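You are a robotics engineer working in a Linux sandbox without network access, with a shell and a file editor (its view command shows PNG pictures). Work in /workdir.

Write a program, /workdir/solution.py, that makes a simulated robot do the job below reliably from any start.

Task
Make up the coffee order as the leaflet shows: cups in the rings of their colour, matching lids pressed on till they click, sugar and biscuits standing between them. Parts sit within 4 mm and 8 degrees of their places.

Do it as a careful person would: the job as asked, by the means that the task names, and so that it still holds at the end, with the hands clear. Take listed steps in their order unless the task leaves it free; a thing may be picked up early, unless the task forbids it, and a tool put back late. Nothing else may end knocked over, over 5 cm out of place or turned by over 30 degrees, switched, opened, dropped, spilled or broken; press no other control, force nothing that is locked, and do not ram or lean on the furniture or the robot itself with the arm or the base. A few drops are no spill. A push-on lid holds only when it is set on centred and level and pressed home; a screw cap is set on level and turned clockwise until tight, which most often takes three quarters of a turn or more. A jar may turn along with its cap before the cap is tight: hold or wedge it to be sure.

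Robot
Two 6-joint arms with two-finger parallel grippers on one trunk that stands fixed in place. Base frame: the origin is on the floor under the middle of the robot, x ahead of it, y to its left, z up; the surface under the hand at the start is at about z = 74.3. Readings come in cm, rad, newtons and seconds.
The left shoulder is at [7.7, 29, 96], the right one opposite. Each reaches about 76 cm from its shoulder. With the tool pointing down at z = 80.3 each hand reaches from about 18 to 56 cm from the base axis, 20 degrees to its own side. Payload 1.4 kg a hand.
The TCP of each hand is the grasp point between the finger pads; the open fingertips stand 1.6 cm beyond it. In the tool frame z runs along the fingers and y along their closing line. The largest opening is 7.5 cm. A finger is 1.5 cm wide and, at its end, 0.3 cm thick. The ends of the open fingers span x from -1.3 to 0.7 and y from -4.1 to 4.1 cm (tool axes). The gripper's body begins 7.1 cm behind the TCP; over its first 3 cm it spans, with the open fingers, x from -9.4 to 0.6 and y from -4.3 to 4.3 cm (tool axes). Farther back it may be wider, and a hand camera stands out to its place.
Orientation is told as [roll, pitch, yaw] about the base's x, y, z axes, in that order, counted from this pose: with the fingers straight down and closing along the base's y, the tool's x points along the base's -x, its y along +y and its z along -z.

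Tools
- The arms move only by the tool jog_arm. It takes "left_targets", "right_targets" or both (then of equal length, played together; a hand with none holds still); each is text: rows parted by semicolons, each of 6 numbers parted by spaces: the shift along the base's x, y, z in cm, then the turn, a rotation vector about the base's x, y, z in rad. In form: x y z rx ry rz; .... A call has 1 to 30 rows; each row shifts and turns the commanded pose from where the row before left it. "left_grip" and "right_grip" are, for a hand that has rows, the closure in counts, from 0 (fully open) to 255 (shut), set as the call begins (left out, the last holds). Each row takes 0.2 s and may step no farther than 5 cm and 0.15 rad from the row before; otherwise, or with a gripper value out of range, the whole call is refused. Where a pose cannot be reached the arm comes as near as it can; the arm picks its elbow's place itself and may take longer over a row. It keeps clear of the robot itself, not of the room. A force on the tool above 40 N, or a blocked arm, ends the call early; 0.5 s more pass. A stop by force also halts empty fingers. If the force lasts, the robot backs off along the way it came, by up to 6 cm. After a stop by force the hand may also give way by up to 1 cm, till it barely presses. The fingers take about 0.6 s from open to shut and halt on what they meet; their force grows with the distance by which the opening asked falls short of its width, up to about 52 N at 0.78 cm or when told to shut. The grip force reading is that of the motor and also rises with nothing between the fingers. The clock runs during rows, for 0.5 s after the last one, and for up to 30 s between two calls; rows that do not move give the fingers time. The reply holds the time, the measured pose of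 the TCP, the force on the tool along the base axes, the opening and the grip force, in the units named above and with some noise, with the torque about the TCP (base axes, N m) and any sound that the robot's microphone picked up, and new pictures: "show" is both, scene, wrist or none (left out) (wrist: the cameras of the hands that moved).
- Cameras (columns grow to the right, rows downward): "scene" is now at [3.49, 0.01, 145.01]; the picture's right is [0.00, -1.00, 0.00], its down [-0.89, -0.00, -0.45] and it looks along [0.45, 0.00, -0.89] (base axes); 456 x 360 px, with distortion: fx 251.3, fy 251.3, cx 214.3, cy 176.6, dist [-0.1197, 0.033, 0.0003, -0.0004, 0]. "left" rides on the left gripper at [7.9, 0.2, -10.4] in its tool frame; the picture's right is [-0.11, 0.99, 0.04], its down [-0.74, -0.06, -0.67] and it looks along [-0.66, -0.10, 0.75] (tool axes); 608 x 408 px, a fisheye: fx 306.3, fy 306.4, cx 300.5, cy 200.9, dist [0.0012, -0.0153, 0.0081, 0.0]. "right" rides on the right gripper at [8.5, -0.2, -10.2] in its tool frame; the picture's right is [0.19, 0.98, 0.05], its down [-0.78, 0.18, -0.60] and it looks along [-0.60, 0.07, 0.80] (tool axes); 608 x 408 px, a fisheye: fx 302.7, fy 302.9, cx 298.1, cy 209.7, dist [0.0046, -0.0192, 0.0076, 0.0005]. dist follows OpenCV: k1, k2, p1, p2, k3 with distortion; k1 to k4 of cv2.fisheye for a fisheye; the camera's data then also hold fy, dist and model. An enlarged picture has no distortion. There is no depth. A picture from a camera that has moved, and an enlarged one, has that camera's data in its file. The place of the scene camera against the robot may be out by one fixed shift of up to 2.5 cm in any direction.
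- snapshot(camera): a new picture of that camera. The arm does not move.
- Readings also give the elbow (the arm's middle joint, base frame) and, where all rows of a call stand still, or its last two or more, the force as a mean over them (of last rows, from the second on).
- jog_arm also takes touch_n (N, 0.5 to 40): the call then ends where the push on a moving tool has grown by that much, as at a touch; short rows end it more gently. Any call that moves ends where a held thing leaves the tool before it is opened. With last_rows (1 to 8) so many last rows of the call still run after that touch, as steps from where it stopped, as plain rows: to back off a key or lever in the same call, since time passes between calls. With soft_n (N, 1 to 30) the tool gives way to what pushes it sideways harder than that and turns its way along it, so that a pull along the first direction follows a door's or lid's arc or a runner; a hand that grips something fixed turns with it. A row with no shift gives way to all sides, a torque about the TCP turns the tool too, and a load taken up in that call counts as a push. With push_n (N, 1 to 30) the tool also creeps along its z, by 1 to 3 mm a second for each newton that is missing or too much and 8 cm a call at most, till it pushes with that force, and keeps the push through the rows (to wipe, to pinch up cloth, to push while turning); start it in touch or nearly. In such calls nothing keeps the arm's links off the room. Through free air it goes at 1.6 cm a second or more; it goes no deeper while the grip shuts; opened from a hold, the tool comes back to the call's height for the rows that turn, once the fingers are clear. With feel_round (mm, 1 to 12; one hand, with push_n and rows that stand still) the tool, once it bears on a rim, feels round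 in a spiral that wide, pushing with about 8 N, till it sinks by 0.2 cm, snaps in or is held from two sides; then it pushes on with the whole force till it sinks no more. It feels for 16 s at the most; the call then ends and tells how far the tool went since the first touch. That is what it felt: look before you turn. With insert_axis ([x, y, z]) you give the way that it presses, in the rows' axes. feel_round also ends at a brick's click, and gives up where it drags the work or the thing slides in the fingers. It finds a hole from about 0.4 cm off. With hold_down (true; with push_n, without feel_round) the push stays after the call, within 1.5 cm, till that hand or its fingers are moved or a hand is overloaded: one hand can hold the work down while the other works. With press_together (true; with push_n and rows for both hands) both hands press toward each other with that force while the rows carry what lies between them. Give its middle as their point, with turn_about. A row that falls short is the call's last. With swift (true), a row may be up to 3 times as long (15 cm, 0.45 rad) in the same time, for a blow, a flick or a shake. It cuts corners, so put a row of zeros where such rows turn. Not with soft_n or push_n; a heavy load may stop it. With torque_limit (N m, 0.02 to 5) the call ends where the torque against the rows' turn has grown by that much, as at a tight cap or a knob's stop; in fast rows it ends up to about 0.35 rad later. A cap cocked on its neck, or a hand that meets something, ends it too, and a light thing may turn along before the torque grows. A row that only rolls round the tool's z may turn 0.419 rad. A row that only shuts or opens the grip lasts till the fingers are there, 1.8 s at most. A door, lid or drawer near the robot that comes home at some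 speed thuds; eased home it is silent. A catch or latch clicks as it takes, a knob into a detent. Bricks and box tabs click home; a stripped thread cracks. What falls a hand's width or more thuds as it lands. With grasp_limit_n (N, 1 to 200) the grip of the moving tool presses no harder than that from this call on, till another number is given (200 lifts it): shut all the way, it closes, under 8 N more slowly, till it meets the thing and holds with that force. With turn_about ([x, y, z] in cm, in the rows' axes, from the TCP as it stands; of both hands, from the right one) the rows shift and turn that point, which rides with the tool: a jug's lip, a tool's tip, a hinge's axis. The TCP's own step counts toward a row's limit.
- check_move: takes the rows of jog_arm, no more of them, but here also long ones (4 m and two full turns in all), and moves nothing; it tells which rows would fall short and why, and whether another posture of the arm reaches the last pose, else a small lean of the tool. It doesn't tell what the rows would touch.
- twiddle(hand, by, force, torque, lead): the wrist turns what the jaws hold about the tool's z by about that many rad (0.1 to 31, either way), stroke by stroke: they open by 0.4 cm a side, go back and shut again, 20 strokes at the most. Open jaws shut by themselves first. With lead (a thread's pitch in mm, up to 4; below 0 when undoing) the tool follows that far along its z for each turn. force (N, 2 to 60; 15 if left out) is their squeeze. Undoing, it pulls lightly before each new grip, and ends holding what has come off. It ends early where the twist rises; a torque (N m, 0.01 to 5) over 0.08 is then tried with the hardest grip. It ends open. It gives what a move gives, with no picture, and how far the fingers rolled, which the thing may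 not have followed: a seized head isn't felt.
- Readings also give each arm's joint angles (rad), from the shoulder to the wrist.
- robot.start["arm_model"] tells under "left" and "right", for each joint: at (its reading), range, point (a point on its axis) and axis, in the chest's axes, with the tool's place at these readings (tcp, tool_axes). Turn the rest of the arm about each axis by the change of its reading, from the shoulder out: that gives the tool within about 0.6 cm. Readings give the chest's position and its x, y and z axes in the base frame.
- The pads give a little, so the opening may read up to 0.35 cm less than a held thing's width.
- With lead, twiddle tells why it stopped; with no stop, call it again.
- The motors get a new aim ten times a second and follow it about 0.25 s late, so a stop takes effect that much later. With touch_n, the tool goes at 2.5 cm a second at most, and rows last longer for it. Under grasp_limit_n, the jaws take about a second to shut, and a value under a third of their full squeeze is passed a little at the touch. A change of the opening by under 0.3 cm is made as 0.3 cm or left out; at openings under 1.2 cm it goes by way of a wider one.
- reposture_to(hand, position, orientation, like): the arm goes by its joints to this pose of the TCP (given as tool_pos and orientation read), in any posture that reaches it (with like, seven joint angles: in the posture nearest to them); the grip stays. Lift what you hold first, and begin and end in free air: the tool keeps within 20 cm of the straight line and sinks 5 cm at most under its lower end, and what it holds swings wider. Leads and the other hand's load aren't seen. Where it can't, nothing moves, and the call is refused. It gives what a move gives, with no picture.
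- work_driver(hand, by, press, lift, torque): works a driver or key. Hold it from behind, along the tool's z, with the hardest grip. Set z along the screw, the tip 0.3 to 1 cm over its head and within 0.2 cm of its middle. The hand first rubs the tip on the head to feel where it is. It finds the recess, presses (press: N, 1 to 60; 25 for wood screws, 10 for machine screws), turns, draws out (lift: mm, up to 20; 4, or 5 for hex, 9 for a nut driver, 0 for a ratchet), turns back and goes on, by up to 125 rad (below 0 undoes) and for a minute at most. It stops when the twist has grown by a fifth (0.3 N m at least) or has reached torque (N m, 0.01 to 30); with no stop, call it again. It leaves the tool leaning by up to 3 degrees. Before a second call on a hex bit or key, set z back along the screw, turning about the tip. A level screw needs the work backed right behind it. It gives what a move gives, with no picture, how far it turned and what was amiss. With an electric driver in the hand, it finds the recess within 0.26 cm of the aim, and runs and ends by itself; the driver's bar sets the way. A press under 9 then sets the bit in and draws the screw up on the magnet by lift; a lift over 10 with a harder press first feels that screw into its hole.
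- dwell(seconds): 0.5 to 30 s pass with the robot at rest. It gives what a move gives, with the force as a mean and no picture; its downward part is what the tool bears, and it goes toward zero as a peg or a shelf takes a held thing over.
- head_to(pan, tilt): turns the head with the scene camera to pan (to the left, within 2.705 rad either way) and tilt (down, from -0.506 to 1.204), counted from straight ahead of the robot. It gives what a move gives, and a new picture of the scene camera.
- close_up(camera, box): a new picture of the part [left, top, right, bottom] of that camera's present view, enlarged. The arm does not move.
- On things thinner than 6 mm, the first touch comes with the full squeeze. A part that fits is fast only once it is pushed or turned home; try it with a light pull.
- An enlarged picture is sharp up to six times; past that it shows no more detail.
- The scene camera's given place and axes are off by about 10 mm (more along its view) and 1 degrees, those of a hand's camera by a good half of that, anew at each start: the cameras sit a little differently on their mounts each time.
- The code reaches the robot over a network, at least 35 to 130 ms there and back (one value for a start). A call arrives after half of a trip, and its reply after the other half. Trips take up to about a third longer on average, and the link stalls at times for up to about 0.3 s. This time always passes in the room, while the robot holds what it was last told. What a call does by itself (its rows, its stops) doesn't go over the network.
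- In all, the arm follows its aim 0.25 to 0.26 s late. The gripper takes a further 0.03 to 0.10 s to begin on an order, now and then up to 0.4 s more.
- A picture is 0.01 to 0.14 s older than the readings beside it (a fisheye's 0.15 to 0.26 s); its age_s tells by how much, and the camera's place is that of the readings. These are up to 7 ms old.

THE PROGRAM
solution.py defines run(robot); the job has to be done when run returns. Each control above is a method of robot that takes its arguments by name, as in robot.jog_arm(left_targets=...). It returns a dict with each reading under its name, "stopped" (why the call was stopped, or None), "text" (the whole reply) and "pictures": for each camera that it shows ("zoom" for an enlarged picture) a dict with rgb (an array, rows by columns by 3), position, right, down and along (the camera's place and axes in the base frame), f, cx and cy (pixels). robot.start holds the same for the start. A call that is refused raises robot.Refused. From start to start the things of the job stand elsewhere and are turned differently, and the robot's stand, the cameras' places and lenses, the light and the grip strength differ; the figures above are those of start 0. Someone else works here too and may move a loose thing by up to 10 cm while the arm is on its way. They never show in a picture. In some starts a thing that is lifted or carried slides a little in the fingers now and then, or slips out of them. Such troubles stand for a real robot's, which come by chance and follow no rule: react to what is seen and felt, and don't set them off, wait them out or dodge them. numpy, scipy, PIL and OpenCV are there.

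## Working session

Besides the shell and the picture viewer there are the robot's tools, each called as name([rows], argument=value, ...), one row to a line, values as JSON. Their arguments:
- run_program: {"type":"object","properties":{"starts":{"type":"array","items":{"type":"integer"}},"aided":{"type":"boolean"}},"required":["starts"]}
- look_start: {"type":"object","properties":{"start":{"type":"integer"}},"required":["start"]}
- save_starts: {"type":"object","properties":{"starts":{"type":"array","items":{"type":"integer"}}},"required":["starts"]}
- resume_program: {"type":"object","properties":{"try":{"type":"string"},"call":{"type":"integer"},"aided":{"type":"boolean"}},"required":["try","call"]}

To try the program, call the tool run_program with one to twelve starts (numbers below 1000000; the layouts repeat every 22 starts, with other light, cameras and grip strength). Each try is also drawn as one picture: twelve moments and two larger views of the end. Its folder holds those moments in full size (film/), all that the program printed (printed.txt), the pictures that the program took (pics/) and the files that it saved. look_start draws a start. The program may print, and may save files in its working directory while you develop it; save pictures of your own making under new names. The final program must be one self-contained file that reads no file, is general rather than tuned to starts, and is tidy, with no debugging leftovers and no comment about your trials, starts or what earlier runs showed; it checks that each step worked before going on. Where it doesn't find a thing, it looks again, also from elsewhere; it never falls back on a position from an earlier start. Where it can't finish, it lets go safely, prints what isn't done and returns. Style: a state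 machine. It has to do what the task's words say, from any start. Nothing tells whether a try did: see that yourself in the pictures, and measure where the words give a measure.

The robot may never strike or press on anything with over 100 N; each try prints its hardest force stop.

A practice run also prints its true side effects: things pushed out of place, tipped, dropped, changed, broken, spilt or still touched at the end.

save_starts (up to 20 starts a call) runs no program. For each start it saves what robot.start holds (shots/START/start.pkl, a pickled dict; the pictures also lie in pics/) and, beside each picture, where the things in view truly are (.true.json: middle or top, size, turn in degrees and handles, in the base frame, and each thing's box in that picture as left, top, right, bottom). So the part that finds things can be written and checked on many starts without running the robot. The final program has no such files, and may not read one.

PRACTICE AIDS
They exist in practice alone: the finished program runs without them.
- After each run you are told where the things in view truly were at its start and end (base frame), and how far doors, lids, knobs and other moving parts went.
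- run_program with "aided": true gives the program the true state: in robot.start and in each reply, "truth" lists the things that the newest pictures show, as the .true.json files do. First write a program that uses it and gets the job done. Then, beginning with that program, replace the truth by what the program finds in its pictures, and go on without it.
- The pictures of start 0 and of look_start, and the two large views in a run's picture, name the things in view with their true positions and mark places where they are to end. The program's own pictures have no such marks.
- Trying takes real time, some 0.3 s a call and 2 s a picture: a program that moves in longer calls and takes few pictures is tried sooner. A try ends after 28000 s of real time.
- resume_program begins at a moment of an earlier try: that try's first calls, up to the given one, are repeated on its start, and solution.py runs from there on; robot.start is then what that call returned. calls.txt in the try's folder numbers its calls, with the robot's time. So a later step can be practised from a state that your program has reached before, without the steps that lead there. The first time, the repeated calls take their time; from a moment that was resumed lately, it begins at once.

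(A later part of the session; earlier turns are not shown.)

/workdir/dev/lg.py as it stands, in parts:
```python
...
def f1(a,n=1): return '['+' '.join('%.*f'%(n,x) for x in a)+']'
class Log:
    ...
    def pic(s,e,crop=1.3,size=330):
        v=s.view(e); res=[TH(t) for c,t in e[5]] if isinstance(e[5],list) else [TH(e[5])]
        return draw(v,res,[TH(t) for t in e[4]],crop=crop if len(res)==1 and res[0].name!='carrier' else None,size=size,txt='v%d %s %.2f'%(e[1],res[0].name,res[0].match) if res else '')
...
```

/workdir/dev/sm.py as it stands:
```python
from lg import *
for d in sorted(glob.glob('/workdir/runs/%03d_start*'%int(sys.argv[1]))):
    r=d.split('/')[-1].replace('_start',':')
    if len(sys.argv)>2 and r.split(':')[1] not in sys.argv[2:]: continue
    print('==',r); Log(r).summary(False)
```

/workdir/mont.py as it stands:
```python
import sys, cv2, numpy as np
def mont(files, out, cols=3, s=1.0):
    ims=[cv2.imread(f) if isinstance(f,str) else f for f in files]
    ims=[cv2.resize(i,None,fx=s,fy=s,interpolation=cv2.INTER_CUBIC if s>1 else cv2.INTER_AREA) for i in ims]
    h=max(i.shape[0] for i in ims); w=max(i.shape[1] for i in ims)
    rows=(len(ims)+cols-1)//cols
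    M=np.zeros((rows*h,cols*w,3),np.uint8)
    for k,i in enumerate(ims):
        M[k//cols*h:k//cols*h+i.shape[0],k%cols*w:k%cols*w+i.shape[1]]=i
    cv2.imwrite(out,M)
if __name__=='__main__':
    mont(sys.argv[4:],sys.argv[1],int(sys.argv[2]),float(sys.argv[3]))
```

run_program(starts=[34,36,38,308,309,310,311,312,313,314,315,316])

```text
start 34: the program ran to its end; ended at 949 s after 681 calls; force stops 0; side effects: none; picture: runs/032_start34/film.png
truly, at the start (base frame, cm): cup carrier middle [40.5, 2.5, 76.0], turned 57.0 degrees; black piccolo cup middle [30.6, 23.6, 77.5], turned -98.0 degrees; black piccolo cup middle [45.7, 20.5, 77.5], turned -109.0 degrees; white piccolo cup middle [36.3, -20.6, 77.5], turned -114.0 degrees; white piccolo cup middle [46.9, -24.1, 77.5], turned -80.0 degrees; wrapped biscuit middle [61.5, 25.7, 78.6], turned 83.0 degrees; sugar stick middle [62.2, 31.5, 78.8]; wrapped biscuit middle [58.0, -25.8, 78.6], turned 83.0 degrees; sugar stick middle [57.2, -31.6, 78.8]; black piccolo lid middle [35.7, 35.4, 75.3], turned -106.0 degrees; black piccolo lid middle [51.7, 31.6, 75.3], turned -46.0 degrees; white piccolo lid middle [29.2, -33.9, 75.3], turned 36.0 degrees; white piccolo lid middle [47.9, -36.8, 75.3], turned 47.0 degrees; sugar caddy middle [57.6, -28.5, 75.8], turned -97.0 degrees; leaflet middle [73.9, -1.2, 86.9], turned -82.0 degrees
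truly, at the end (base frame, cm): cup carrier middle [40.8, 2.7, 76.0], turned 57.0 degrees; black piccolo cup middle [40.6, -6.4, 77.9], turned -111.0 degrees; black piccolo cup middle [32.8, -1.3, 77.9], turned -147.0 degrees; white piccolo cup middle [48.8, 6.7, 77.9], turned -110.0 degrees; white piccolo cup middle [41.2, 11.7, 77.9], turned -45.0 degrees; wrapped biscuit middle [35.8, 5.9, 78.4], turned 57.0 degrees; sugar stick middle [42.6, 1.5, 78.6]; wrapped biscuit middle [45.9, -0.5, 78.4], turned 57.0 degrees; sugar stick middle [39.0, 3.8, 78.6]; black piccolo lid middle [40.6, -6.4, 81.3], turned -169.0 degrees; black piccolo lid middle [32.8, -1.3, 81.3], turned -98.0 degrees; white piccolo lid middle [48.8, 6.7, 81.3], turned 132.0 degrees; white piccolo lid middle [41.2, 11.7, 81.3], turned 100.0 degrees
The order is made up.
calls 681 views 282 real 1673 cpu 74

start 36: the program ran to its end; ended at 991 s after 724 calls; force stops 0; side effects: none; picture: runs/032_start36/film.png
truly, at the start (base frame, cm): cup carrier middle [45.2, 10.0, 76.3], turned -165.0 degrees; black piccolo cup middle [31.8, 27.2, 77.9], turned 35.0 degrees; black piccolo cup middle [43.6, 25.9, 77.9], turned -68.0 degrees; white piccolo cup middle [39.3, -14.6, 77.9], turned -61.0 degrees; white piccolo cup middle [54.5, -4.4, 77.9], turned -70.0 degrees; wrapped biscuit middle [55.3, 32.4, 79.1], turned 107.0 degrees; sugar stick middle [53.5, 38.3, 79.2]; wrapped biscuit middle [70.0, -13.4, 79.1], turned 95.0 degrees; sugar stick middle [70.5, -19.6, 79.2]; black piccolo lid middle [28.0, 36.5, 75.5], turned -2.0 degrees; black piccolo lid middle [40.8, 40.2, 75.5], turned -11.0 degrees; white piccolo lid middle [37.1, -27.7, 75.5], turned -12.0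 degrees; white piccolo lid middle [52.1, -15.2, 75.5], turned 77.0 degrees; sugar caddy middle [54.5, 35.2, 76.1], turned -73.0 degrees
truly, at the end (base frame, cm): cup carrier middle [45.4, 10.0, 76.3], turned -165.0 degrees; black piccolo cup middle [54.6, 7.5, 78.3], turned 55.0 degrees; black piccolo cup middle [52.0, 16.7, 78.3], turned -89.0 degrees; white piccolo cup middle [38.9, 3.4, 78.3], turned -49.0 degrees; white piccolo cup middle [36.5, 12.7, 78.3], turned -47.0 degrees; wrapped biscuit middle [43.8, 16.2, 78.8], turned 15.0 degrees; sugar stick middle [44.9, 12.1, 79.0]; wrapped biscuit middle [47.0, 3.7, 78.8], turned -165.0 degrees; sugar stick middle [46.0, 7.9, 79.0]; black piccolo lid middle [54.6, 7.5, 81.8], turned -90.0 degrees; black piccolo lid middle [52.0, 16.7, 81.8], turned -45.0 degrees; white piccolo lid middle [38.9, 3.4, 81.8], turned 30.0 degrees; white piccolo lid middle [36.5, 12.7, 81.8], turned 113.0 degrees; sugar caddy middle [54.5, 35.2, 76.1], turned -73.0 degrees
truly, parts that move: label print key slides from 0 (shut) to 3 (open) mm: -0 at the start, -0 to -0 on the way, -0 at the end
The order is made up.
calls 724 views 308 real 1789 cpu 79

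start 38: the program ran to its end; ended at 1025 s after 821 calls; force stops 0; side effects: none; picture: runs/032_start38/film.png
truly, at the start (base frame, cm): cup carrier middle [42.4, 4.1, 75.8], turned -7.0 degrees; black piccolo cup middle [36.7, 21.8, 77.5], turned 67.0 degrees; black piccolo cup middle [49.0, 22.2, 77.5], turned -57.0 degrees; white piccolo cup middle [35.9, -16.9, 77.5], turned -133.0 degrees; white piccolo cup middle [47.5, -19.0, 77.5], turned 152.0 degrees; wrapped biscuit middle [59.0, 24.2, 78.7], turned 89.0 degrees; sugar stick middle [59.1, 30.6, 78.8]; wrapped biscuit middle [58.1, -16.5, 78.7], turned 78.0 degrees; sugar stick middle [56.7, -22.7, 78.8]; black piccolo lid middle [34.0, 33.6, 75.1], turned -91.0 degrees; black piccolo lid middle [44.9, 37.1, 75.1], turned -42.0 degrees; white piccolo lid middle [36.5, -33.2, 75.1], turned 85.0 degrees; white piccolo lid middle [47.8, -37.7, 75.1], turned 74.0 degrees; sugar caddy middle [57.5, -19.4, 75.6], turned -102.0 degrees; sugar caddy middle [59.1, 27.2, 75.6], turned -91.0 degrees
truly, at the end (base frame, cm): cup carrier middle [42.7, 4.1, 75.8], turned -7.0 degrees; black piccolo cup middle [35.1, 9.9, 77.9], turned 49.0 degrees; black piccolo cup middle [33.9, 0.1, 77.9], turned -87.0 degrees; white piccolo cup middle [50.3, -1.9, 77.9], turned -127.0 degrees; white piccolo cup middle [51.5, 7.9, 77.9], turned 174.0 degrees; wrapped biscuit middle [43.6, 10.6, 78.5], turned -6.0 degrees; sugar stick middle [43.0, 6.3, 78.6]; wrapped biscuit middle [41.8, -2.4, 78.5], turned 173.0 degrees; sugar stick middle [42.4, 1.9, 78.6]; black piccolo lid middle [33.9, 0.1, 81.5], turned -142.0 degrees; black piccolo lid middle [35.1, 9.9, 81.6], turned -85.0 degrees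; white piccolo lid middle [51.5, 7.9, 81.5], turned 125.0 degrees; white piccolo lid middle [50.3, -1.9, 81.6], turned 117.0 degrees
The order is made up.
calls 821 views 372 real 2003 cpu 85

start 308: the program ran to its end; ended at 959 s after 680 calls; force stops 0; side effects: none; picture: runs/032_start308/film.png
truly, at the start (base frame, cm): cup carrier middle [36.4, -2.5, 75.8], turned -16.0 degrees; black piccolo cup middle [26.2, 21.5, 77.4], turned -111.0 degrees; black piccolo cup middle [38.2, 18.6, 77.4], turned -131.0 degrees; white piccolo cup middle [30.1, -21.4, 77.4], turned -76.0 degrees; white piccolo cup middle [40.7, -23.2, 77.4], turned -111.0 degrees; wrapped biscuit middle [55.5, 23.0, 78.6], turned 103.0 degrees; sugar stick middle [54.1, 29.0, 78.7]; wrapped biscuit middle [54.0, -27.8, 78.6], turned 73.0 degrees; sugar stick middle [53.1, -33.9, 78.7]; black piccolo lid middle [34.5, 34.2, 75.1], turned -78.0 degrees; black piccolo lid middle [45.3, 30.6, 75.1], turned -50.0 degrees; white piccolo lid middle [25.1, -34.5, 75.1], turned -20.0 degrees; white piccolo lid middle [36.5, -37.2, 75.1], turned 7.0 degrees; sugar caddy middle [53.6, -30.7, 75.6], turned -99.0 degrees; leaflet middle [67.3, -2.8, 87.7], turned -99.0 degrees; sugar caddy middle [54.8, 25.8, 75.6], turned -77.0 degrees
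truly, at the end (base frame, cm): cup carrier middle [36.7, -2.6, 75.8], turned -15.0 degrees; black piccolo cup middle [27.8, -5.1, 77.9], turned 168.0 degrees; black piccolo cup middle [30.4, 3.9, 77.9], turned 176.0 degrees; white piccolo cup middle [45.7, -0.1, 77.9], turned -86.0 degrees; white piccolo cup middle [43.3, -9.2, 77.9], turned -92.0 degrees; wrapped biscuit middle [35.1, -8.7, 78.4], turned -15.0 degrees; sugar stick middle [36.1, -4.7, 78.5]; wrapped biscuit middle [38.4, 3.6, 78.4], turned 166.0 degrees; sugar stick middle [37.3, -0.5, 78.5]; black piccolo lid middle [30.4, 3.9, 81.3], turned -140.0 degrees; black piccolo lid middle [27.8, -5.1, 81.3], turned -116.0 degrees; white piccolo lid middle [45.7, -0.1, 81.3], turned 113.0 degrees; white piccolo lid middle [43.3, -9.2, 81.3], turned 59.0 degrees; sugar caddy middle [53.4, -30.6, 75.6], turned -99.0 degrees
The order is made up.
calls 680 views 279 real 1672 cpu 72

start 309: the program ran to its end; ended at 1135 s after 633 calls; force stops 0; side effects: none; picture: runs/032_start309/film.png
truly, at the start (base frame, cm): cup carrier middle [46.8, 9.0, 74.6], turned -96.0 degrees; black piccolo cup middle [32.0, 23.4, 76.1], turned -79.0 degrees; black piccolo cup middle [46.7, 28.8, 76.1], turned -94.0 degrees; white piccolo cup middle [32.3, -15.5, 76.1], turned -87.0 degrees; white piccolo cup middle [39.5, -18.3, 76.1], turned -111.0 degrees; wrapped biscuit middle [60.5, 31.5, 77.1], turned 132.0 degrees; sugar stick middle [56.6, 35.7, 77.2]; wrapped biscuit middle [61.7, -10.7, 77.1], turned 96.0 degrees; sugar stick middle [62.3, -16.3, 77.2]; black piccolo lid middle [32.7, 36.3, 73.9], turned -48.0 degrees; black piccolo lid middle [46.5, 38.6, 73.9], turned -71.0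 degrees; white piccolo lid middle [40.4, -27.8, 73.9], turned -25.0 degrees; white piccolo lid middle [50.1, -28.4, 73.9], turned 67.0 degrees; sugar caddy middle [58.7, 33.4, 74.4], turned -48.0 degrees; sugar caddy middle [62.0, -13.3, 74.4], turned -84.0 degrees; leaflet middle [74.9, 5.1, 86.1], turned -83.0 degrees
truly, at the end (base frame, cm): cup carrier middle [47.1, 9.1, 74.6], turned -96.0 degrees; black piccolo cup middle [52.3, 16.1, 76.4], turned -63.0 degrees; black piccolo cup middle [43.7, 16.8, 76.4], turned -115.0 degrees; white piccolo cup middle [50.7, 1.2, 76.4], turned -65.0 degrees; white piccolo cup middle [42.1, 2.3, 76.4], turned -93.0 degrees; wrapped biscuit middle [60.5, 31.5, 77.1], turned 132.0 degrees; sugar stick middle [56.6, 35.7, 77.2]; wrapped biscuit middle [41.2, 9.8, 76.9], turned 85.0 degrees; sugar stick middle [49.1, 8.9, 77.1]; black piccolo lid middle [52.3, 16.1, 79.7], turned -94.0 degrees; black piccolo lid middle [43.7, 16.8, 79.7], turned -101.0 degrees; white piccolo lid middle [42.1, 2.3, 79.7], turned 8.0 degrees; white piccolo lid middle [50.7, 1.2, 79.7], turned 108.0 degrees
Not done: sugar stick, biscuit
calls 633 views 255 real 1920 cpu 321

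start 310: the program ran to its end; ended at 969 s after 698 calls; force stops 0; side effects: none; picture: runs/032_start310/film.png
truly, at the start (base frame, cm): cup carrier middle [41.7, 6.3, 74.6], turned 90.0 degrees; black piccolo cup middle [30.7, 27.8, 76.1], turned 67.0 degrees; black piccolo cup middle [45.8, 25.5, 76.1], turned -69.0 degrees; white piccolo cup middle [40.6, -13.7, 76.1], turned -80.0 degrees; white piccolo cup middle [49.0, -13.6, 76.1], turned -92.0 degrees; wrapped biscuit middle [58.5, 28.5, 77.1], turned 115.0 degrees; sugar stick middle [56.2, 33.6, 77.2]; wrapped biscuit middle [63.5, -13.1, 77.1], turned 88.0 degrees; black piccolo lid middle [33.1, 39.9, 74.0], turned -65.0 degrees; black piccolo lid middle [51.1, 45.0, 74.0], turned -62.0 degrees; white piccolo lid middle [40.9, -24.9, 74.0], turned -52.0 degrees; white piccolo lid middle [55.6, -27.4, 74.0], turned 100.0 degrees; sugar caddy middle [63.4, -15.7, 74.4], turned -92.0 degrees; sugar caddy middle [57.4, 30.9, 74.4], turned -65.0 degrees
truly, at the end (base frame, cm): cup carrier middle [42.0, 6.4, 74.6], turned 90.0 degrees; black piccolo cup middle [46.3, -0.9, 76.5], turned 61.0 degrees; black piccolo cup middle [37.6, -0.8, 76.5], turned -101.0 degrees; white piccolo cup middle [38.0, 13.7, 76.5], turned -58.0 degrees; white piccolo cup middle [46.3, 13.6, 76.5], turned -68.0 degrees; wrapped biscuit middle [36.3, 6.4, 76.9], turned 90.0 degrees; sugar stick middle [44.0, 6.4, 77.0]; wrapped biscuit middle [47.7, 6.4, 76.9], turned 90.0 degrees; sugar stick middle [40.1, 6.4, 77.0]; black piccolo lid middle [46.3, -0.9, 79.6], turned -126.0 degrees; black piccolo lid middle [37.6, -0.8, 79.6], turned -124.0 degrees; white piccolo lid middle [37.9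, 13.7, 79.6], turned -7.0 degrees; white piccolo lid middle [46.3, 13.6, 79.6], turned 134.0 degrees
The order is made up.
calls 698 views 293 real 1738 cpu 75

start 311: the program ran to its end; ended at 979 s after 766 calls; force stops 0; side effects: none; picture: runs/032_start311/film.png
truly, at the start (base frame, cm): cup carrier middle [42.6, 0.1, 75.3], turned -175.0 degrees; black piccolo cup middle [36.1, 23.3, 76.8], turned -85.0 degrees; black piccolo cup middle [59.6, 15.6, 76.8], turned -60.0 degrees; white piccolo cup middle [31.6, -16.5, 76.8], turned -106.0 degrees; white piccolo cup middle [43.8, -19.2, 76.8], turned -37.0 degrees; wrapped biscuit middle [64.9, 26.1, 77.9], turned 86.0 degrees; sugar stick middle [65.1, 31.8, 78.0]; wrapped biscuit middle [66.2, -17.5, 77.9], turned 66.0 degrees; sugar stick middle [63.8, -22.7, 78.0]; black piccolo lid middle [41.4, 37.2, 74.6], turned 138.0 degrees; black piccolo lid middle [50.1, 27.3, 74.6], turned -92.0 degrees; white piccolo lid middle [39.4, -34.4, 74.6], turned -22.0 degrees; white piccolo lid middle [56.0, -32.3, 74.6], turned 60.0 degrees; sugar caddy middle [65.0, 28.8, 75.1], turned -92.0 degrees
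truly, at the end (base frame, cm): cup carrier middle [42.9, 0.2, 75.3], turned -176.0 degrees; black piccolo cup middle [50.0, 5.0, 77.2], turned -99.0 degrees; black piccolo cup middle [50.8, -3.8, 77.2], turned -81.0 degrees; white piccolo cup middle [35.3, 4.1, 77.2], turned -87.0 degrees; white piccolo cup middle [35.9, -4.6, 77.2], turned -13.0 degrees; wrapped biscuit middle [42.6, 6.1, 77.7], turned 5.0 degrees; sugar stick middle [43.1, -1.8, 77.8]; wrapped biscuit middle [43.4, -5.7, 77.7], turned -176.0 degrees; sugar stick middle [42.8, 2.3, 77.8]; black piccolo lid middle [50.8, -3.8, 80.5], turned 91.0 degrees; black piccolo lid middle [50.0, 5.0, 80.5], turned -116.0 degrees; white piccolo lid middle [35.9, -4.6, 80.5], turned 30.0 degrees; white piccolo lid middle [35.3, 4.1, 80.5], turned 121.0 degrees
The order is made up.
calls 766 views 342 real 1839 cpu 80

start 312: the program ran to its end; ended at 960 s after 696 calls; force stops 0; side effects: none; picture: runs/032_start312/film.png
truly, at the start (base frame, cm): cup carrier middle [33.3, 2.5, 75.9], turned -115.0 degrees; black piccolo cup middle [31.3, 21.9, 77.5], turned -101.0 degrees; black piccolo cup middle [39.0, 22.6, 77.5], turned -105.0 degrees; white piccolo cup middle [24.7, -18.9, 77.5], turned 180.0 degrees; white piccolo cup middle [49.6, -16.5, 77.5], turned -111.0 degrees; wrapped biscuit middle [52.6, 22.5, 78.6], turned 108.0 degrees; sugar stick middle [50.6, 28.1, 78.7]; wrapped biscuit middle [52.8, -26.4, 78.6], turned 111.0 degrees; sugar stick middle [54.8, -31.9, 78.7]; black piccolo lid middle [31.3, 34.6, 75.2], turned -51.0 degrees; black piccolo lid middle [42.8, 34.0, 75.2], turned -155.0 degrees; white piccolo lid middle [23.8, -35.2, 75.2], turned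 24.0 degrees; white piccolo lid middle [38.3, -27.7, 75.2], turned -6.0 degrees; sugar caddy middle [53.8, -29.0, 75.7], turned -69.0 degrees; leaflet middle [66.1, -1.1, 86.8], turned -88.0 degrees; sugar caddy middle [51.7, 25.1, 75.7], turned -70.0 degrees
truly, at the end (base frame, cm): cup carrier middle [33.6, 2.5, 75.9], turned -115.0 degrees; black piccolo cup middle [32.8, 11.4, 77.9], turned -98.0 degrees; black piccolo cup middle [40.9, 7.5, 77.9], turned -122.0 degrees; white piccolo cup middle [26.0, -2.7, 77.9], turned -148.0 degrees; white piccolo cup middle [34.6, -6.5, 77.9], turned -83.0 degrees; wrapped biscuit middle [39.1, -0.2, 78.4], turned 64.0 degrees; sugar stick middle [35.5, 1.6, 78.5]; wrapped biscuit middle [28.0, 5.3, 78.4], turned 65.0 degrees; sugar stick middle [31.7, 3.4, 78.5]; black piccolo lid middle [32.8, 11.4, 81.3], turned -118.0 degrees; black piccolo lid middle [40.9, 7.5, 81.3], turned 171.0 degrees; white piccolo lid middle [26.0, -2.7, 81.3], turned 129.0 degrees; white piccolo lid middle [34.6, -6.5, 81.3], turned 28.0 degrees
The order is made up.
calls 696 views 290 real 1735 cpu 73

start 313: the program ran to its end; ended at 1309 s after 740 calls; force stops 0; side effects: none; picture: runs/032_start313/film.png
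truly, at the start (base frame, cm): cup carrier middle [46.0, 8.2, 75.1], turned 92.0 degrees; black piccolo cup middle [28.5, 25.2, 76.6], turned -66.0 degrees; black piccolo cup middle [36.9, 26.6, 76.6], turned -77.0 degrees; white piccolo cup middle [40.6, -18.8, 76.6], turned -69.0 degrees; white piccolo cup middle [50.0, -12.4, 76.6], turned -80.0 degrees; wrapped biscuit middle [61.6, 31.4, 77.7], turned 80.0 degrees; sugar stick middle [62.6, 37.1, 77.8]; wrapped biscuit middle [59.8, -23.6, 77.7], turned 107.0 degrees; sugar stick middle [61.4, -29.1, 77.8]; black piccolo lid middle [31.6, 39.0, 74.4], turned -94.0 degrees; black piccolo lid middle [48.5, 27.6, 74.4], turned -22.0 degrees; white piccolo lid middle [35.7, -28.1, 74.4], turned 22.0 degrees; white piccolo lid middle [51.4, -27.0, 74.4], turned 50.0 degrees; sugar caddy middle [62.1, 34.1, 74.9], turned -100.0 degrees; sugar caddy middle [60.5, -26.2, 74.9], turned -73.0 degrees
truly, at the end (base frame, cm): cup carrier middle [46.4, 8.4, 75.1], turned 92.0 degrees; black piccolo cup middle [51.1, 1.1, 77.0], turned -34.0 degrees; black piccolo cup middle [42.4, 1.1, 77.0], turned -105.0 degrees; white piccolo cup middle [41.8, 15.8, 77.0], turned -44.0 degrees; white piccolo cup middle [50.4, 15.8, 77.0], turned -49.0 degrees; wrapped biscuit middle [52.2, 8.6, 77.5], turned 93.0 degrees; sugar stick middle [62.6, 37.1, 77.8]; wrapped biscuit middle [40.4, 8.3, 77.5], turned 91.0 degrees; sugar stick middle [44.3, 8.4, 77.6]; black piccolo lid middle [51.1, 1.1, 80.2], turned -161.0 degrees; black piccolo lid middle [42.4, 1.1, 80.2], turned -64.0 degrees; white piccolo lid middle [41.8, 15.8, 80.2], turned 73.0 degrees; white piccolo lid middle [50.4, 15.8, 80.2], turned 97.0 degrees
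Not done: sugar stick
calls 740 views 306 real 2271 cpu 408

start 314: the program ran to its end; ended at 965 s after 694 calls; force stops 0; side effects: none; picture: runs/032_start314/film.png
truly, at the start (base frame, cm): cup carrier middle [49.8, -3.7, 74.7], turned -97.0 degrees; black piccolo cup middle [42.2, 21.2, 76.2], turned -87.0 degrees; black piccolo cup middle [52.1, 15.0, 76.2], turned -85.0 degrees; white piccolo cup middle [29.6, -19.4, 76.2], turned -100.0 degrees; white piccolo cup middle [46.8, -23.7, 76.2], turned 148.0 degrees; wrapped biscuit middle [62.6, 19.8, 77.3], turned 110.0 degrees; sugar stick middle [61.1, 25.3, 77.4]; wrapped biscuit middle [55.3, -30.6, 77.3], turned 98.0 degrees; sugar stick middle [56.1, -36.2, 77.4]; black piccolo lid middle [34.2, 27.5, 74.1], turned -53.0 degrees; black piccolo lid middle [53.1, 26.7, 74.1], turned -155.0 degrees; white piccolo lid middle [32.8, -30.2, 74.1], turned -38.0 degrees; white piccolo lid middle [45.0, -37.1, 74.1], turned 50.0 degrees; sugar caddy middle [61.9, 22.4, 74.5], turned -75.0 degrees; sugar caddy middle [55.7, -33.3, 74.5], turned -82.0 degrees
truly, at the end (base frame, cm): cup carrier middle [50.2, -3.7, 74.7], turned -97.0 degrees; black piccolo cup middle [55.6, 3.0, 76.6], turned -93.0 degrees; black piccolo cup middle [46.8, 4.1, 76.6], turned -110.0 degrees; white piccolo cup middle [45.0, -10.4, 76.6], turned -126.0 degrees; white piccolo cup middle [53.6, -11.5, 76.6], turned 169.0 degrees; wrapped biscuit middle [44.4, -3.0, 77.1], turned 82.0 degrees; sugar stick middle [52.2, -3.9, 77.2]; wrapped biscuit middle [56.0, -4.4, 77.1], turned 82.0 degrees; sugar stick middle [48.3, -3.4, 77.2]; black piccolo lid middle [46.8, 4.1, 79.8], turned -85.0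 degrees; black piccolo lid middle [55.6, 3.0, 79.8], turned -171.0 degrees; white piccolo lid middle [45.0, -10.4, 79.8], turned 2.0 degrees; white piccolo lid middle [53.6, -11.5, 79.8], turned 88.0 degrees
The order is made up.
calls 694 views 288 real 1743 cpu 75

start 315: the program ran to its end; ended at 1122 s after 723 calls; force stops 0; side effects: none; picture: runs/032_start315/film.png
truly, at the start (base frame, cm): cup carrier middle [33.3, 4.8, 75.2], turned -177.0 degrees; black piccolo cup middle [21.8, 23.5, 76.8], turned -96.0 degrees; black piccolo cup middle [36.4, 20.4, 76.8], turned -83.0 degrees; white piccolo cup middle [29.4, -17.5, 76.8], turned -80.0 degrees; white piccolo cup middle [37.9, -16.8, 76.8], turned -120.0 degrees; wrapped biscuit middle [52.6, 25.4, 77.9], turned 76.0 degrees; sugar stick middle [54.1, 31.2, 78.0]; wrapped biscuit middle [47.4, -26.0, 77.9], turned 75.0 degrees; sugar stick middle [45.9, -31.8, 78.0]; black piccolo lid middle [31.6, 36.1, 74.5], turned -142.0 degrees; black piccolo lid middle [44.2, 33.3, 74.5], turned -65.0 degrees; white piccolo lid middle [25.9, -31.3, 74.5], turned -13.0 degrees; white piccolo lid middle [34.9, -34.8, 74.5], turned 41.0 degrees; sugar caddy middle [53.3, 28.1, 75.0], turned -104.0 degrees; sugar caddy middle [46.7, -28.7, 75.0], turned -105.0 degrees; leaflet middle [66.2, 0.4, 87.9], turned -100.0 degrees
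truly, at the end (base frame, cm): cup carrier middle [33.6, 4.7, 75.1], turned -178.0 degrees; black piccolo cup middle [41.8, 0.2, 77.1], turned 171.0 degrees; black piccolo cup middle [41.4, 9.4, 77.1], turned -102.0 degrees; white piccolo cup middle [26.0, -0.2, 77.2], turned -94.0 degrees; white piccolo cup middle [25.7, 9.1, 77.1], turned -67.0 degrees; wrapped biscuit middle [33.9, -1.7, 77.7], turned 2.0 degrees; sugar stick middle [33.6, 6.8, 77.8]; wrapped biscuit middle [33.4, 10.8, 77.7], turned -177.0 degrees; sugar stick middle [33.7, 2.6, 77.8]; black piccolo lid middle [41.8, 0.2, 80.6], turned 149.0 degrees; black piccolo lid middle [41.4, 9.4, 80.6], turned -110.0 degrees; white piccolo lid middle [17.1, -32.4, 74.5], turned -13.0 degrees; white piccolo lid middle [25.7, 9.1, 80.6], turned 117.0 degrees; sugar caddy middle [46.7, -28.7, 75.0], turned -105.0 degrees
Not done: white lid
calls 723 views 299 real 1944 cpu 177

start 316: the program ran to its end; ended at 941 s after 680 calls; force stops 0; side effects: none; picture: runs/032_start316/film.png
truly, at the start (base frame, cm): cup carrier middle [39.1, 3.1, 74.7], turned -96.0 degrees; black piccolo cup middle [30.8, 25.0, 76.4], turned 127.0 degrees; black piccolo cup middle [44.4, 24.6, 76.4], turned -85.0 degrees; white piccolo cup middle [32.4, -16.3, 76.4], turned -65.0 degrees; white piccolo cup middle [41.7, -16.9, 76.4], turned -10.0 degrees; wrapped biscuit middle [56.0, 30.4, 77.6], turned -94.0 degrees; sugar stick middle [55.8, 36.9, 77.7]; wrapped biscuit middle [53.6, -19.0, 77.6], turned 88.0 degrees; sugar stick middle [54.1, -25.4, 77.7]; black piccolo lid middle [31.1, 38.7, 73.9], turned -22.0 degrees; black piccolo lid middle [45.4, 35.1, 73.9], turned -58.0 degrees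; white piccolo lid middle [27.4, -29.8, 73.9], turned 31.0 degrees; white piccolo lid middle [44.1, -33.7, 73.9], turned 52.0 degrees; sugar caddy middle [53.8, -22.0, 74.4], turned -86.0 degrees; sugar caddy middle [55.9, 33.4, 74.4], turned -88.0 degrees
truly, at the end (base frame, cm): cup carrier middle [39.3, 3.2, 74.6], turned -96.0 degrees; black piccolo cup middle [35.3, 12.1, 76.8], turned 135.0 degrees; black piccolo cup middle [45.1, 10.9, 76.8], turned -103.0 degrees; white piccolo cup middle [43.4, -5.8, 76.8], turned -56.0 degrees; white piccolo cup middle [33.7, -4.6, 76.8], turned 20.0 degrees; wrapped biscuit middle [45.8, 2.5, 77.3], turned -96.0 degrees; sugar stick middle [41.6, 3.0, 77.5]; wrapped biscuit middle [32.7, 3.9, 77.3], turned 84.0 degrees; sugar stick middle [37.2, 3.3, 77.5]; black piccolo lid middle [35.3, 12.1, 80.5], turned -92.0 degrees; black piccolo lid middle [45.1, 10.9, 80.5], turned -94.0 degrees; white piccolo lid middle [33.7, -4.6, 80.5], turned 27.0 degrees; white piccolo lid middle [43.4, -5.8, 80.5], turned 99.0 degrees
The order is made up.
calls 680 views 283 real 1657 cpu 72
```

```bash
cd /workdir && rm -rf parts_run32 && cp -r parts parts_run32 && cd dev && export OMP_NUM_THREADS=1 && python3 sm.py 32 && cat ../parts/5_scene.py && cat > t110.py <<'EOF'
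from lg import *
for r in sys.argv[1:]:
    g=Log(r); print('==',r); last=None
    for e in g.L:
        if e[0]=='state' and e[2] in('choose','search','comb'):
            s=' '.join('%s%s'%(t['name'][0]+t['name'].split()[-1][:2],f1(t['pose'][:2,3],0)) for t in e[6])
            print(e[1],e[2],s if s!=last else ''); last=s
EOF
python3 t110.py 32:309 32:313 32:315 | cut -c1-170
```

```text
== 032:308
== 032:309
#5 c263 white lid r m1.8 t0 l25>25 aB  
#9 c406 sugar stick r m1.4 t0 l34>34 agcmATIRCso   <m0.83 t1 [49 9 78] TNoneNone> <m0.54 t18 [41 -1 83] TNoneNone> <m0.06 t90 [47 30 74] TNoneNone> <m0.98 t1 [50 9 77] TNoneNone>
#10 c536 biscuit r m1.3 t0 l38>38 agcmAIRCso   <m0.21 t90 [44 10 81] TNoneNone> <m0.51 t72 [43 -1 76] TNoneNone> <m0.44 t41 [49 19 76] TNoneNone> <m0.19 t42 [49 10 79] TNoneNone>
== 032:310
== 032:311
#5 c261 white lid r m2.0 t0 l20>20 agcmAAAIRC  
#9 c489 sugar stick r m1.3 t0 l38>38 agcmATmATmATIRC  
== 032:312
== 032:313
#8 c409 sugar stick r m1.6 t0 l30>30 agcmATIRCso   <m0.96 t1 [44 8 78] TNoneNone> <m0.79 t16 [40 -3 78] TNoneNone>
#9 c524 sugar stick r m1.1 t16 l63>54 aBtso   <m0.34 t82 [38 -3 78] TNoneNone> <m0.94 t2 [44 8 78] TNoneNone> <m0.56 t90 [44 -2 81] TNoneNone> <m0.80 t91 [48 20 76] TNoneNone>
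#10 c578 sugar stick l m0.3 t91 l55>60 aBtso   <m0.83 t90 [46 20 74] TNoneNone>
#11 c611 biscuit r m1.6 t0 l30>30 agcmAAAIRC  
== 032:314
== 032:315
#5 c273 white lid r m1.5 t0 l10>10 aB  
#7 c329 black lid l m1.8 t0 l20>20 agcmAIRCso   <m0.63 t0 [42 -0 81] TNoneNone> <m0.66 t1 [41 -0 81] TNoneNone> <m0.46 t104 [21 8 80] TNoneNone> <m0.39 t64 [37 8 80] TNoneNone>
== 032:316
== 032:34
== 032:36
#9 c487 sugar stick r m0.7 t0 l50>50 agcmATmATIRC  
== 032:38
#6 c312 white lid r m2.0 t0 l20>20 aB  
#9 c411 sugar stick r m1.8 t0 l20>20 agcmATmATIRC  
#10 c535 sugar stick l m1.8 t0 l25>25 agcmATmATmATIRC  
# ---------------------------------------------------------------- what is where

CARRIER_BOX = lattice((-15, 15), (-15, 15), (0, 8))
NEARBY = 0.3 * lattice(range(-2, 3), range(-2, 3), (0,))
YAWS = [turn(yaw * DEG * UP) for yaw in range(0, 180, 10)]
GOOD_MATCH, FAIR_MATCH = 0.7, 0.45


def named(items, name):
    return [item for item in items if item.name == name]


class Scene:
    """The carrier with its seats, and the loose things round it."""

    def __init__(self, carrier):
        self.carrier = carrier
        self.table = carrier.position[2]
        self.seats = seats_of_the_order()
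        self.fixtures = [Thing("robot stand", np.eye(4))]
        self.loose = []
        self.strays = []     # loose parts that have fallen, and that a survey wouldn't find
        self.mistaken = []   # parts that weren't there when a hand came for them
        self.overviews = []
        self.outset = None   # the first overviews, and the loose things that were found in them

    def seated(self, carrier):
        return [seat.part.moved(carrier.pose) for seat in self.seats if seat.part]

    def things(self):
        return [self.carrier] + self.seated(self.carrier) + self.loose + self.fixtures

    def missing(self, name):
        empty = sum(not seat.part for seat in named(self.seats, name))
        return (2 if name == "caddy" else empty) - len(named(self.loose, name))

    def forget(self, part):
        self.loose = [thing for thing in self.loose if thing is not part]
        self.strays = [thing for thing in self.strays if thing is not part]

    def find_leaflet(self, view):
        """Find the leaflet, so that no hand meets it and its drawings aren't taken for parts."""
        behind = upright(self.carrier.position + (22, 0, 0))
        found = best_match(seek(view, Thing("leaflet", behind, scale), 20, doubts(2, 0, 0, 4),
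                                angles=np.arange(-18, 19, 3) * DEG)
                           for scale in np.arange(0.92, 1.1, 0.02))
        if found.match > GOOD_MATCH:
            self.fixtures.append(found)

    def see_carrier(self, camera, doubt, screens=()):
        """The carrier as the camera sees it; it is sought farther off if it has been moved."""
        view = camera.look(self.carrier.position + CARRIER_BOX)
        near = seek(view, self.carrier, 1.5, doubt, [*screens, *self.seated(self.carrier)])
        if near.match > GOOD_MATCH:
            return near
        view = camera.look(self.carrier.position + 1.7 * CARRIER_BOX)
        far = seek(view, self.carrier, 12, doubt, [*screens, *self.seated(self.carrier)],
                   angles=np.arange(-48, 49, 4) * DEG)
        far = fit(view, far, doubt, [*screens, *self.seated(far)], window=0.9)
        return far if far.match > near.match + 0.1 else near

    def move_carrier(self, found):
        if found.match > FAIR_MATCH:
            pose = upright((*found.position[:2], self.table), yaw_of(found.pose))
            self.carrier = replace(self.carrier, pose=pose)

    def look_over(self, head):
        """Find the carrier, and take enlarged pictures of the two halves of the table."""
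        self.move_carrier(self.see_carrier(head, doubts(1, 0, 0, 5)))
        heights = (self.table, self.table + 5)
        self.overviews = [head.look(lattice((18, 72), (-4 * side, 51 * side), heights))
                          for side in (1, -1)]

    def place_at(self, view, pixel):
        """Where the line of sight through the pixel first comes near the table or a thing."""
        line = view.pose[:3, 3] + np.outer(np.arange(40, 130, 0.5), view.ray(pixel))
        room = [line[:, 2] - self.table - 1] + [thing.distance(line) for thing in self.things()]
        return line[np.argmax(np.min(room, axis=0) < 0.7)]

    def changes(self, before, known):
        """Where the overviews differ from those before, apart from the known things: the area
        and the place of each patch, with the picture of the difference."""
        for old, new in zip(before, self.overviews):
            change = new.minus(old)
            mask = (norm(change.rgb, axis=2) > 30).astype(np.uint8)
            for thing in known:
                pixels = new.project(thing.corners()).astype(np.int32)
                cv2.fillConvexPoly(mask, cv2.convexHull(pixels), 0)
            mask = cv2.morphologyEx(mask, cv2.MORPH_OPEN, np.ones((3, 3)))
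            mask = cv2.morphologyEx(mask, cv2.MORPH_CLOSE, np.ones((9, 9)))
            for left, top, width, height, area in cv2.connectedComponentsWithStats(mask)[2][1:]:
                place = self.place_at(new, (left + width / 2, top + height / 2))
                yield area / new.pixels_per_cm(place) ** 2, place, change

    def add_stray(self, found):
        """Take the fit for a fallen part if it is clear and of no known thing; tells if so."""
        apart = min(norm(thing.middle() - found.middle()) for thing in self.things())
        if found.match < (0.75 if found.kind == "stick" else 0.6) or apart < 1.2:
            return False
        self.strays.append(found)
        self.loose.append(found)
        return True

    def shows_seated(self, views, seat):
        """Whether one of the views shows the seat's part in its place."""
        part = seat.part.moved(self.carrier.pose)
        screens = [self.carrier] + [other.part.moved(self.carrier.pose) for other in self.seats
                                    if other.part and other is not seat]
        return any(fit(view, part, doubts(0.15, 0.1, 1), screens).match > 0.3 for view in views)

    def free_spots(self, farthest):
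        spots = lattice(np.arange(18, farthest, 0.5), np.arange(-56, 56, 0.5), (self.table,))
        for thing in self.things():
            reach = norm(thing.corners() - thing.position, axis=1).max() + 2
            near = norm(spots - thing.position, axis=1) < reach
            near[near] = thing.distance(spots[near] + 0.3 * UP) < 1.5
            spots = spots[~near]
        return spots

    def gather(self, views, name, spots, turns, least):
        """Add the clearest things of this name at the spots, as many as are missing."""
        sample, screens, found = Thing(name, np.eye(4), self.carrier.scale), self.things(), []
        for view in views if self.missing(name) else ():
            for score, thing in scan(view, sample, spots, turns, screens, self.missing(name) + 3):
                score *= 0.5 ** sum(other.name == name and norm(other.position - thing.position) < 2
                                    for other in self.mistaken)
                if score > least and (thing.kind not in ("cup", "lid")
                                      or looks_right(view, thing, screens)):
                    found.append((score, thing))
        for _, thing in sorted(found, key=lambda entry: -entry[0]):
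            apart = 3 if thing.kind in SLIM else 5
            if self.missing(name) and all(norm(other.position - thing.position) > apart
                                          for other in self.loose if other.kind == thing.kind):
                self.loose.append(thing)

    def take_stock(self, views, farthest):
        """Find the caddies, the cups and lids on the table, and what stands in the caddies."""
        self.gather(views, "caddy", self.free_spots(72)[::3], YAWS, 0.25)
        for name, least in (("black cup", 0.35), ("black lid", 0.45), ("white cup", 0.35),
                            ("white lid", 0.45)):
            self.gather(views, name, self.free_spots(farthest), [np.eye(3)], least)
        caddies = named(self.loose, "caddy")
        pockets = np.vstack([(x, 0, CADDY_FLOOR) + NEARBY for x in (POCKET_AT, -POCKET_AT)])
        for name in ("biscuit", "sugar stick") if caddies else ():
            self.gather(views, name, np.vstack([caddy.world(pockets) for caddy in caddies]),
                        [caddy.pose[:3, :3] for caddy in caddies], 0.25)
        for caddy, biscuit in itertools.product(caddies, named(self.loose, "biscuit")):
            if caddy.distance(biscuit.position) < 0:
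                biscuit.pose = frame(caddy.pose[:3, :3], biscuit.position)


== 32:309
43 choose cca[59 34] cca[63 -13] bcu[47 29] bcu[33 23] bli[47 39] bli[33 36] wcu[33 -15] wcu[40 -18] wli[51 -28] wli[41 -28] bbi[62 -10] bbi[61 32] sst[57 36] sst[63 -16]
87 choose cca[59 34] cca[63 -13] bcu[33 23] bli[47 39] bli[33 36] wcu[33 -15] wcu[40 -18] wli[51 -28] wli[41 -28] bbi[62 -10] bbi[61 32] sst[57 36] sst[63 -16]
131 choose cca[63 -13] cca[59 34] bli[47 39] bli[33 36] wcu[33 -15] wcu[40 -18] wli[51 -28] wli[41 -28] bbi[62 -10] bbi[61 32] sst[57 36] sst[63 -16]
175 choose cca[63 -13] cca[59 34] bli[47 39] bli[33 36] wcu[40 -18] wli[51 -28] wli[41 -28] bbi[62 -10] bbi[61 32] sst[57 36] sst[63 -16]
219 choose cca[63 -13] cca[59 34] bli[47 39] bli[33 36] wli[41 -28] wli[51 -28] bbi[62 -10] bbi[61 32] sst[57 36] sst[63 -16]
263 choose cca[59 34] cca[63 -13] bli[47 39] bli[33 36] wli[51 -28] bbi[62 -10] bbi[61 32] sst[57 36] sst[63 -16]
274 choose cca[63 -13] cca[20 -1] bli[47 39] bli[33 36] wli[57 -32] bbi[62 -10] sst[63 -16]
318 choose cca[63 -13] cca[59 34] bli[47 39] bli[33 36] bbi[62 -10] bbi[61 32] sst[57 36] sst[63 -16]
363 choose cca[63 -13] cca[59 34] bli[33 36] bbi[62 -10] bbi[61 32] sst[57 36] sst[63 -16]
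406 choose cca[63 -13] cca[20 -1] bbi[62 -10] sst[63 -16]
494 choose cca[63 -13] cca[20 -1] bbi[62 -10]
494 search 
508 choose 
508 comb 
536 choose 
536 choose 
590 choose cca[63 -13] cca[20 -1]
590 search 
604 choose 
604 comb 
632 choose 
632 choose 
== 32:313
41 choose cca[61 -26] cca[62 34] bcu[28 25] bcu[37 26] bli[48 27] bli[31 38] wcu[41 -19] wcu[50 -13] wli[36 -28] wli[52 -27] bbi[61 31] bbi[60 -24] sst[62 -29] sst[62 37]
86 choose cca[61 -26] cca[62 34] bcu[28 25] bcu[37 26] bli[48 27] bli[31 38] wcu[50 -13] wli[36 -28] wli[52 -27] bbi[61 31] bbi[60 -24] sst[62 -29] sst[62 37]
129 choose cca[61 -26] cca[62 34] bcu[28 25] bcu[37 26] bli[48 27] bli[31 38] wli[36 -28] wli[52 -27] bbi[61 31] bbi[60 -24] sst[62 -29] sst[62 37]
173 choose cca[61 -26] cca[62 34] bcu[28 25] bli[48 27] bli[31 38] wli[36 -28] wli[52 -27] bbi[61 31] bbi[60 -24] sst[62 -29] sst[62 37]
215 choose cca[61 -26] cca[62 34] bli[48 27] bli[31 38] wli[36 -28] wli[52 -27] bbi[61 31] bbi[60 -24] sst[62 -29] sst[62 37]
260 choose cca[61 -26] cca[62 34] bli[48 27] bli[31 38] wli[52 -27] bbi[61 31] bbi[60 -24] sst[62 -29] sst[62 37]
311 choose cca[61 -26] cca[20 -2] bli[48 27] bli[31 38] bbi[60 -24] sst[62 -29]
364 choose cca[61 -26] cca[62 34] bli[31 38] bbi[61 31] bbi[60 -24] sst[62 -29] sst[62 37]
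409 choose cca[61 -26] cca[62 34] bbi[61 31] bbi[60 -24] sst[62 -29] sst[62 37]
496 choose cca[61 -26] cca[20 -2] bbi[60 -24]
496 search 
510 choose 
510 comb 
524 choose cca[61 -26] cca[20 -2] bbi[60 -24] sst[41 -3]
543 choose cca[61 -26] cca[20 -2] bbi[60 -24]
543 search 
557 choose 
557 comb 
578 choose cca[61 -26] cca[20 -2] bbi[60 -24] sst[52 20]
597 choose sst[42 20] cca[61 -26] cca[20 -2] bbi[60 -24]
597 search 
611 choose 
611 comb 
611 choose 
611 choose 
686 choose sst[42 20] cca[61 -26] cca[62 34] bbi[61 31]
739 choose sst[42 20] cca[61 -26] cca[62 34]
== 32:315
45 choose cca[53 28] cca[47 -29] bcu[37 20] bcu[22 23] bli[32 36] bli[44 33] wcu[30 -18] wcu[38 -17] wli[26 -31] wli[35 -35] bbi[47 -26] bbi[53 25] sst[54 31] sst[46 -32]
90 choose cca[53 28] cca[47 -29] bcu[37 20] bcu[22 23] bli[32 36] bli[44 33] wcu[30 -18] wli[26 -31] wli[35 -35] bbi[47 -26] bbi[53 25] sst[54 31] sst[46 -32]
134 choose cca[54 28] cca[47 -29] bcu[37 20] bcu[22 23] bli[32 36] bli[44 33] wli[26 -31] wli[35 -35] bbi[47 -26] bbi[53 25] sst[54 31] sst[46 -32]
179 choose cca[54 28] cca[47 -29] bcu[22 23] bli[32 36] bli[44 33] wli[26 -31] wli[35 -35] bbi[47 -26] bbi[53 25] sst[54 31] sst[46 -32]
228 choose cca[54 28] cca[47 -29] bli[32 36] bli[44 33] wli[26 -31] wli[35 -35] bbi[47 -26] bbi[53 25] sst[54 31] sst[46 -32]
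273 choose cca[54 28] cca[47 -29] bli[32 36] bli[44 33] wli[26 -31] bbi[47 -26] bbi[53 25] sst[54 31] sst[46 -32]
284 choose cca[54 28] cca[47 -29] bli[32 36] bli[44 33] bbi[47 -26] bbi[53 25] sst[54 31] sst[46 -32]
329 choose cca[54 28] cca[47 -29] bli[32 36] bbi[47 -26] bbi[53 25] sst[54 31] sst[46 -32]
371 choose cca[54 28] cca[47 -29] bbi[47 -26] bbi[53 25] sst[54 31] sst[46 -32]
371 search 
385 choose 
385 comb 
417 choose 
417 choose 
499 choose cca[54 28] cca[47 -29] bbi[47 -26] bbi[53 25] sst[54 31]
585 choose cca[53 28] cca[47 -29] bbi[47 -26] bbi[53 25]
650 choose cca[47 -29] cca[53 28] bbi[53 25]
722 choose cca[47 -29] cca[53 28]
```

```bash
cd /workdir/dev && export OMP_NUM_THREADS=1 && cat dbg.py && cat > t111.py <<'EOF'
from lg import *
ims=[]
for r,c,nm in(('32:309',406,'caddy'),('32:313',496,'caddy'),('32:315',284,'white lid')):
    g=Log(r); i=[j for j,e in enumerate(g.L) if e[0]=='state' and e[2]=='choose' and e[1]==c][0]
    E=[e for e in g.L[i-22:i] if e[0]=='scan' and e[3]['name']==nm][-2:]
    for e in E:
        print(r,[(round(c,2),round(t['match'],2),f1(t['pose'][:2,3],0)) for c,t in e[5]])
        ims.append(g.pic(e,size=520))
mont(ims,'/workdir/v/a.png',2)
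EOF
python3 t111.py
```

```text
import sys,glob,types,pickle,cv2,numpy as np
sys.path[:0]=['/workdir']
from mont import mont
np.set_printoptions(precision=2,suppress=True,linewidth=200)
def source(): return ''.join(open(f).read() for f in sorted(glob.glob('/workdir/parts/*.py')))
def module():
    m=types.ModuleType('S'); sys.modules['S']=m; open('/tmp/S.py','w').write(source()); exec(compile(source(),'/tmp/S.py','exec'),m.__dict__); return m
S=module()
def draw(view,things,screens=(),crop=None,size=400,txt=''):
    I=np.clip(view.rgb,0,255).astype(np.uint8)[...,::-1]; A=[S.outline(view,t,screens)[1] for t in things]
    lo=np.zeros(2); w,h=view.size
    if crop and len(np.vstack(A)):
        B=np.vstack([view.project(t.corners()) for t in things]); w=h=(B.max(0)-B.min(0)).max()*crop; lo=(B.min(0)+B.max(0))/2-w/2
    k=size/w; I=cv2.warpAffine(I,np.array([[k,0,-k*lo[0]],[0,k,-k*lo[1]]]),(size,int(h*k)),flags=cv2.INTER_CUBIC)
    for px,col in zip(A,[(0,255,0),(255,0,255),(255,255,0),(0,0,255)]*9):
        for u in (px-lo)*k: cv2.circle(I,(int(u[0]*8),int(u[1]*8)),9,col,-1,cv2.LINE_AA,3)
    cv2.putText(I,txt,(3,14),0,.45,(0,255,255),1,cv2.LINE_AA)
    return I
def tool(r,h):
    a,b,c=r[h+'_orientation']; return S.frame(S.tool_axes(c,-b,a),r[h+'_tool_pos'])
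def tune(name,make,x0,cases,doubt,steps,rounds=4,win=.2):
    """coordinate search of shape parameters; cases: [view,thing,screens]"""
    def cost(x,keep=False):
        make(x); c=0
        for k in cases:
            v,t,sc=k
            f=S.fit(v,t,doubt,sc,window=win)
            if keep: k.append(f) if False else None; res.append(f)
            P,px,n,ti=S.outline(v,f,sc); o,real=S.nearest_edges(v,px,n,ti,.15*v.pixels_per_cm(f.position)); o=o/v.pixels_per_cm(f.position)
            c+=np.mean(np.log1p((np.where(real,o,.15)/.015)**2))
        return c/len(cases)
    x=np.array(x0,float); st=np.array(steps,float)*np.ones(len(x)); best=cost(x)
    for r in range(rounds):
        for i in range(len(x)):
            for sg in (1,-1):
                moved=False
                while True:
                    y=x.copy(); y[i]+=sg*st[i]; c=cost(y)
                    if c<best-1e-4: best,x,moved=c,y,True
                    else: break
                if moved: break
        print(r,'%.3f'%best,np.round(x,3).tolist()); st*=.6
    res=[]; cost(x,True); return x,res
32:309 [(np.float64(0.5), np.float64(0.79), '[59 34]'), (np.float64(0.12), np.float64(0.33), '[62 36]'), (np.float64(0.0), np.float64(0.53), '[22 -1]'), (np.float64(0.51), np.float64(1.0), '[20 -1]'), (np.float64(0.06), np.float64(0.24), '[59 39]')]
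32:309 [(np.float64(0.53), np.float64(0.76), '[63 -13]'), (np.float64(0.26), np.float64(0.62), '[22 -21]'), (np.float64(0.04), np.float64(0.42), '[23 -44]'), (np.float64(0.17), np.float64(0.45), '[23 -41]'), (np.float64(0.07), np.float64(0.4), '[22 -36]')]
32:313 [(np.float64(0.47), np.float64(0.83), '[62 34]'), (np.float64(0.11), np.float64(0.32), '[63 33]'), (np.float64(0.47), np.float64(1.0), '[20 -2]'), (np.float64(0.06), np.float64(0.24), '[64 38]'), (np.float64(0.04), np.float64(0.2), '[62 31]')]
32:313 [(np.float64(0.76), np.float64(0.93), '[61 -26]'), (np.float64(0.19), np.float64(0.67), '[21 -19]'), (np.float64(0.06), np.float64(0.33), '[21 -17]'), (np.float64(0.28), np.float64(0.8), '[20 -7]'), (np.float64(0.15), np.float64(0.58), '[20 -12]')]
32:315 [(np.float64(0.24), np.float64(0.62), '[57 23]'), (np.float64(0.21), np.float64(0.52), '[50 -1]'), (np.float64(0.19), np.float64(0.5), '[54 20]'), (np.float64(0.15), np.float64(0.45), '[50 4]')]
32:315 [(np.float64(0.19), np.float64(0.51), '[50 1]'), (np.float64(0.11), np.float64(0.49), '[54 -24]'), (np.float64(0.17), np.float64(0.52), '[50 -27]'), (np.float64(0.18), np.float64(0.58), '[52 -22]')]
```

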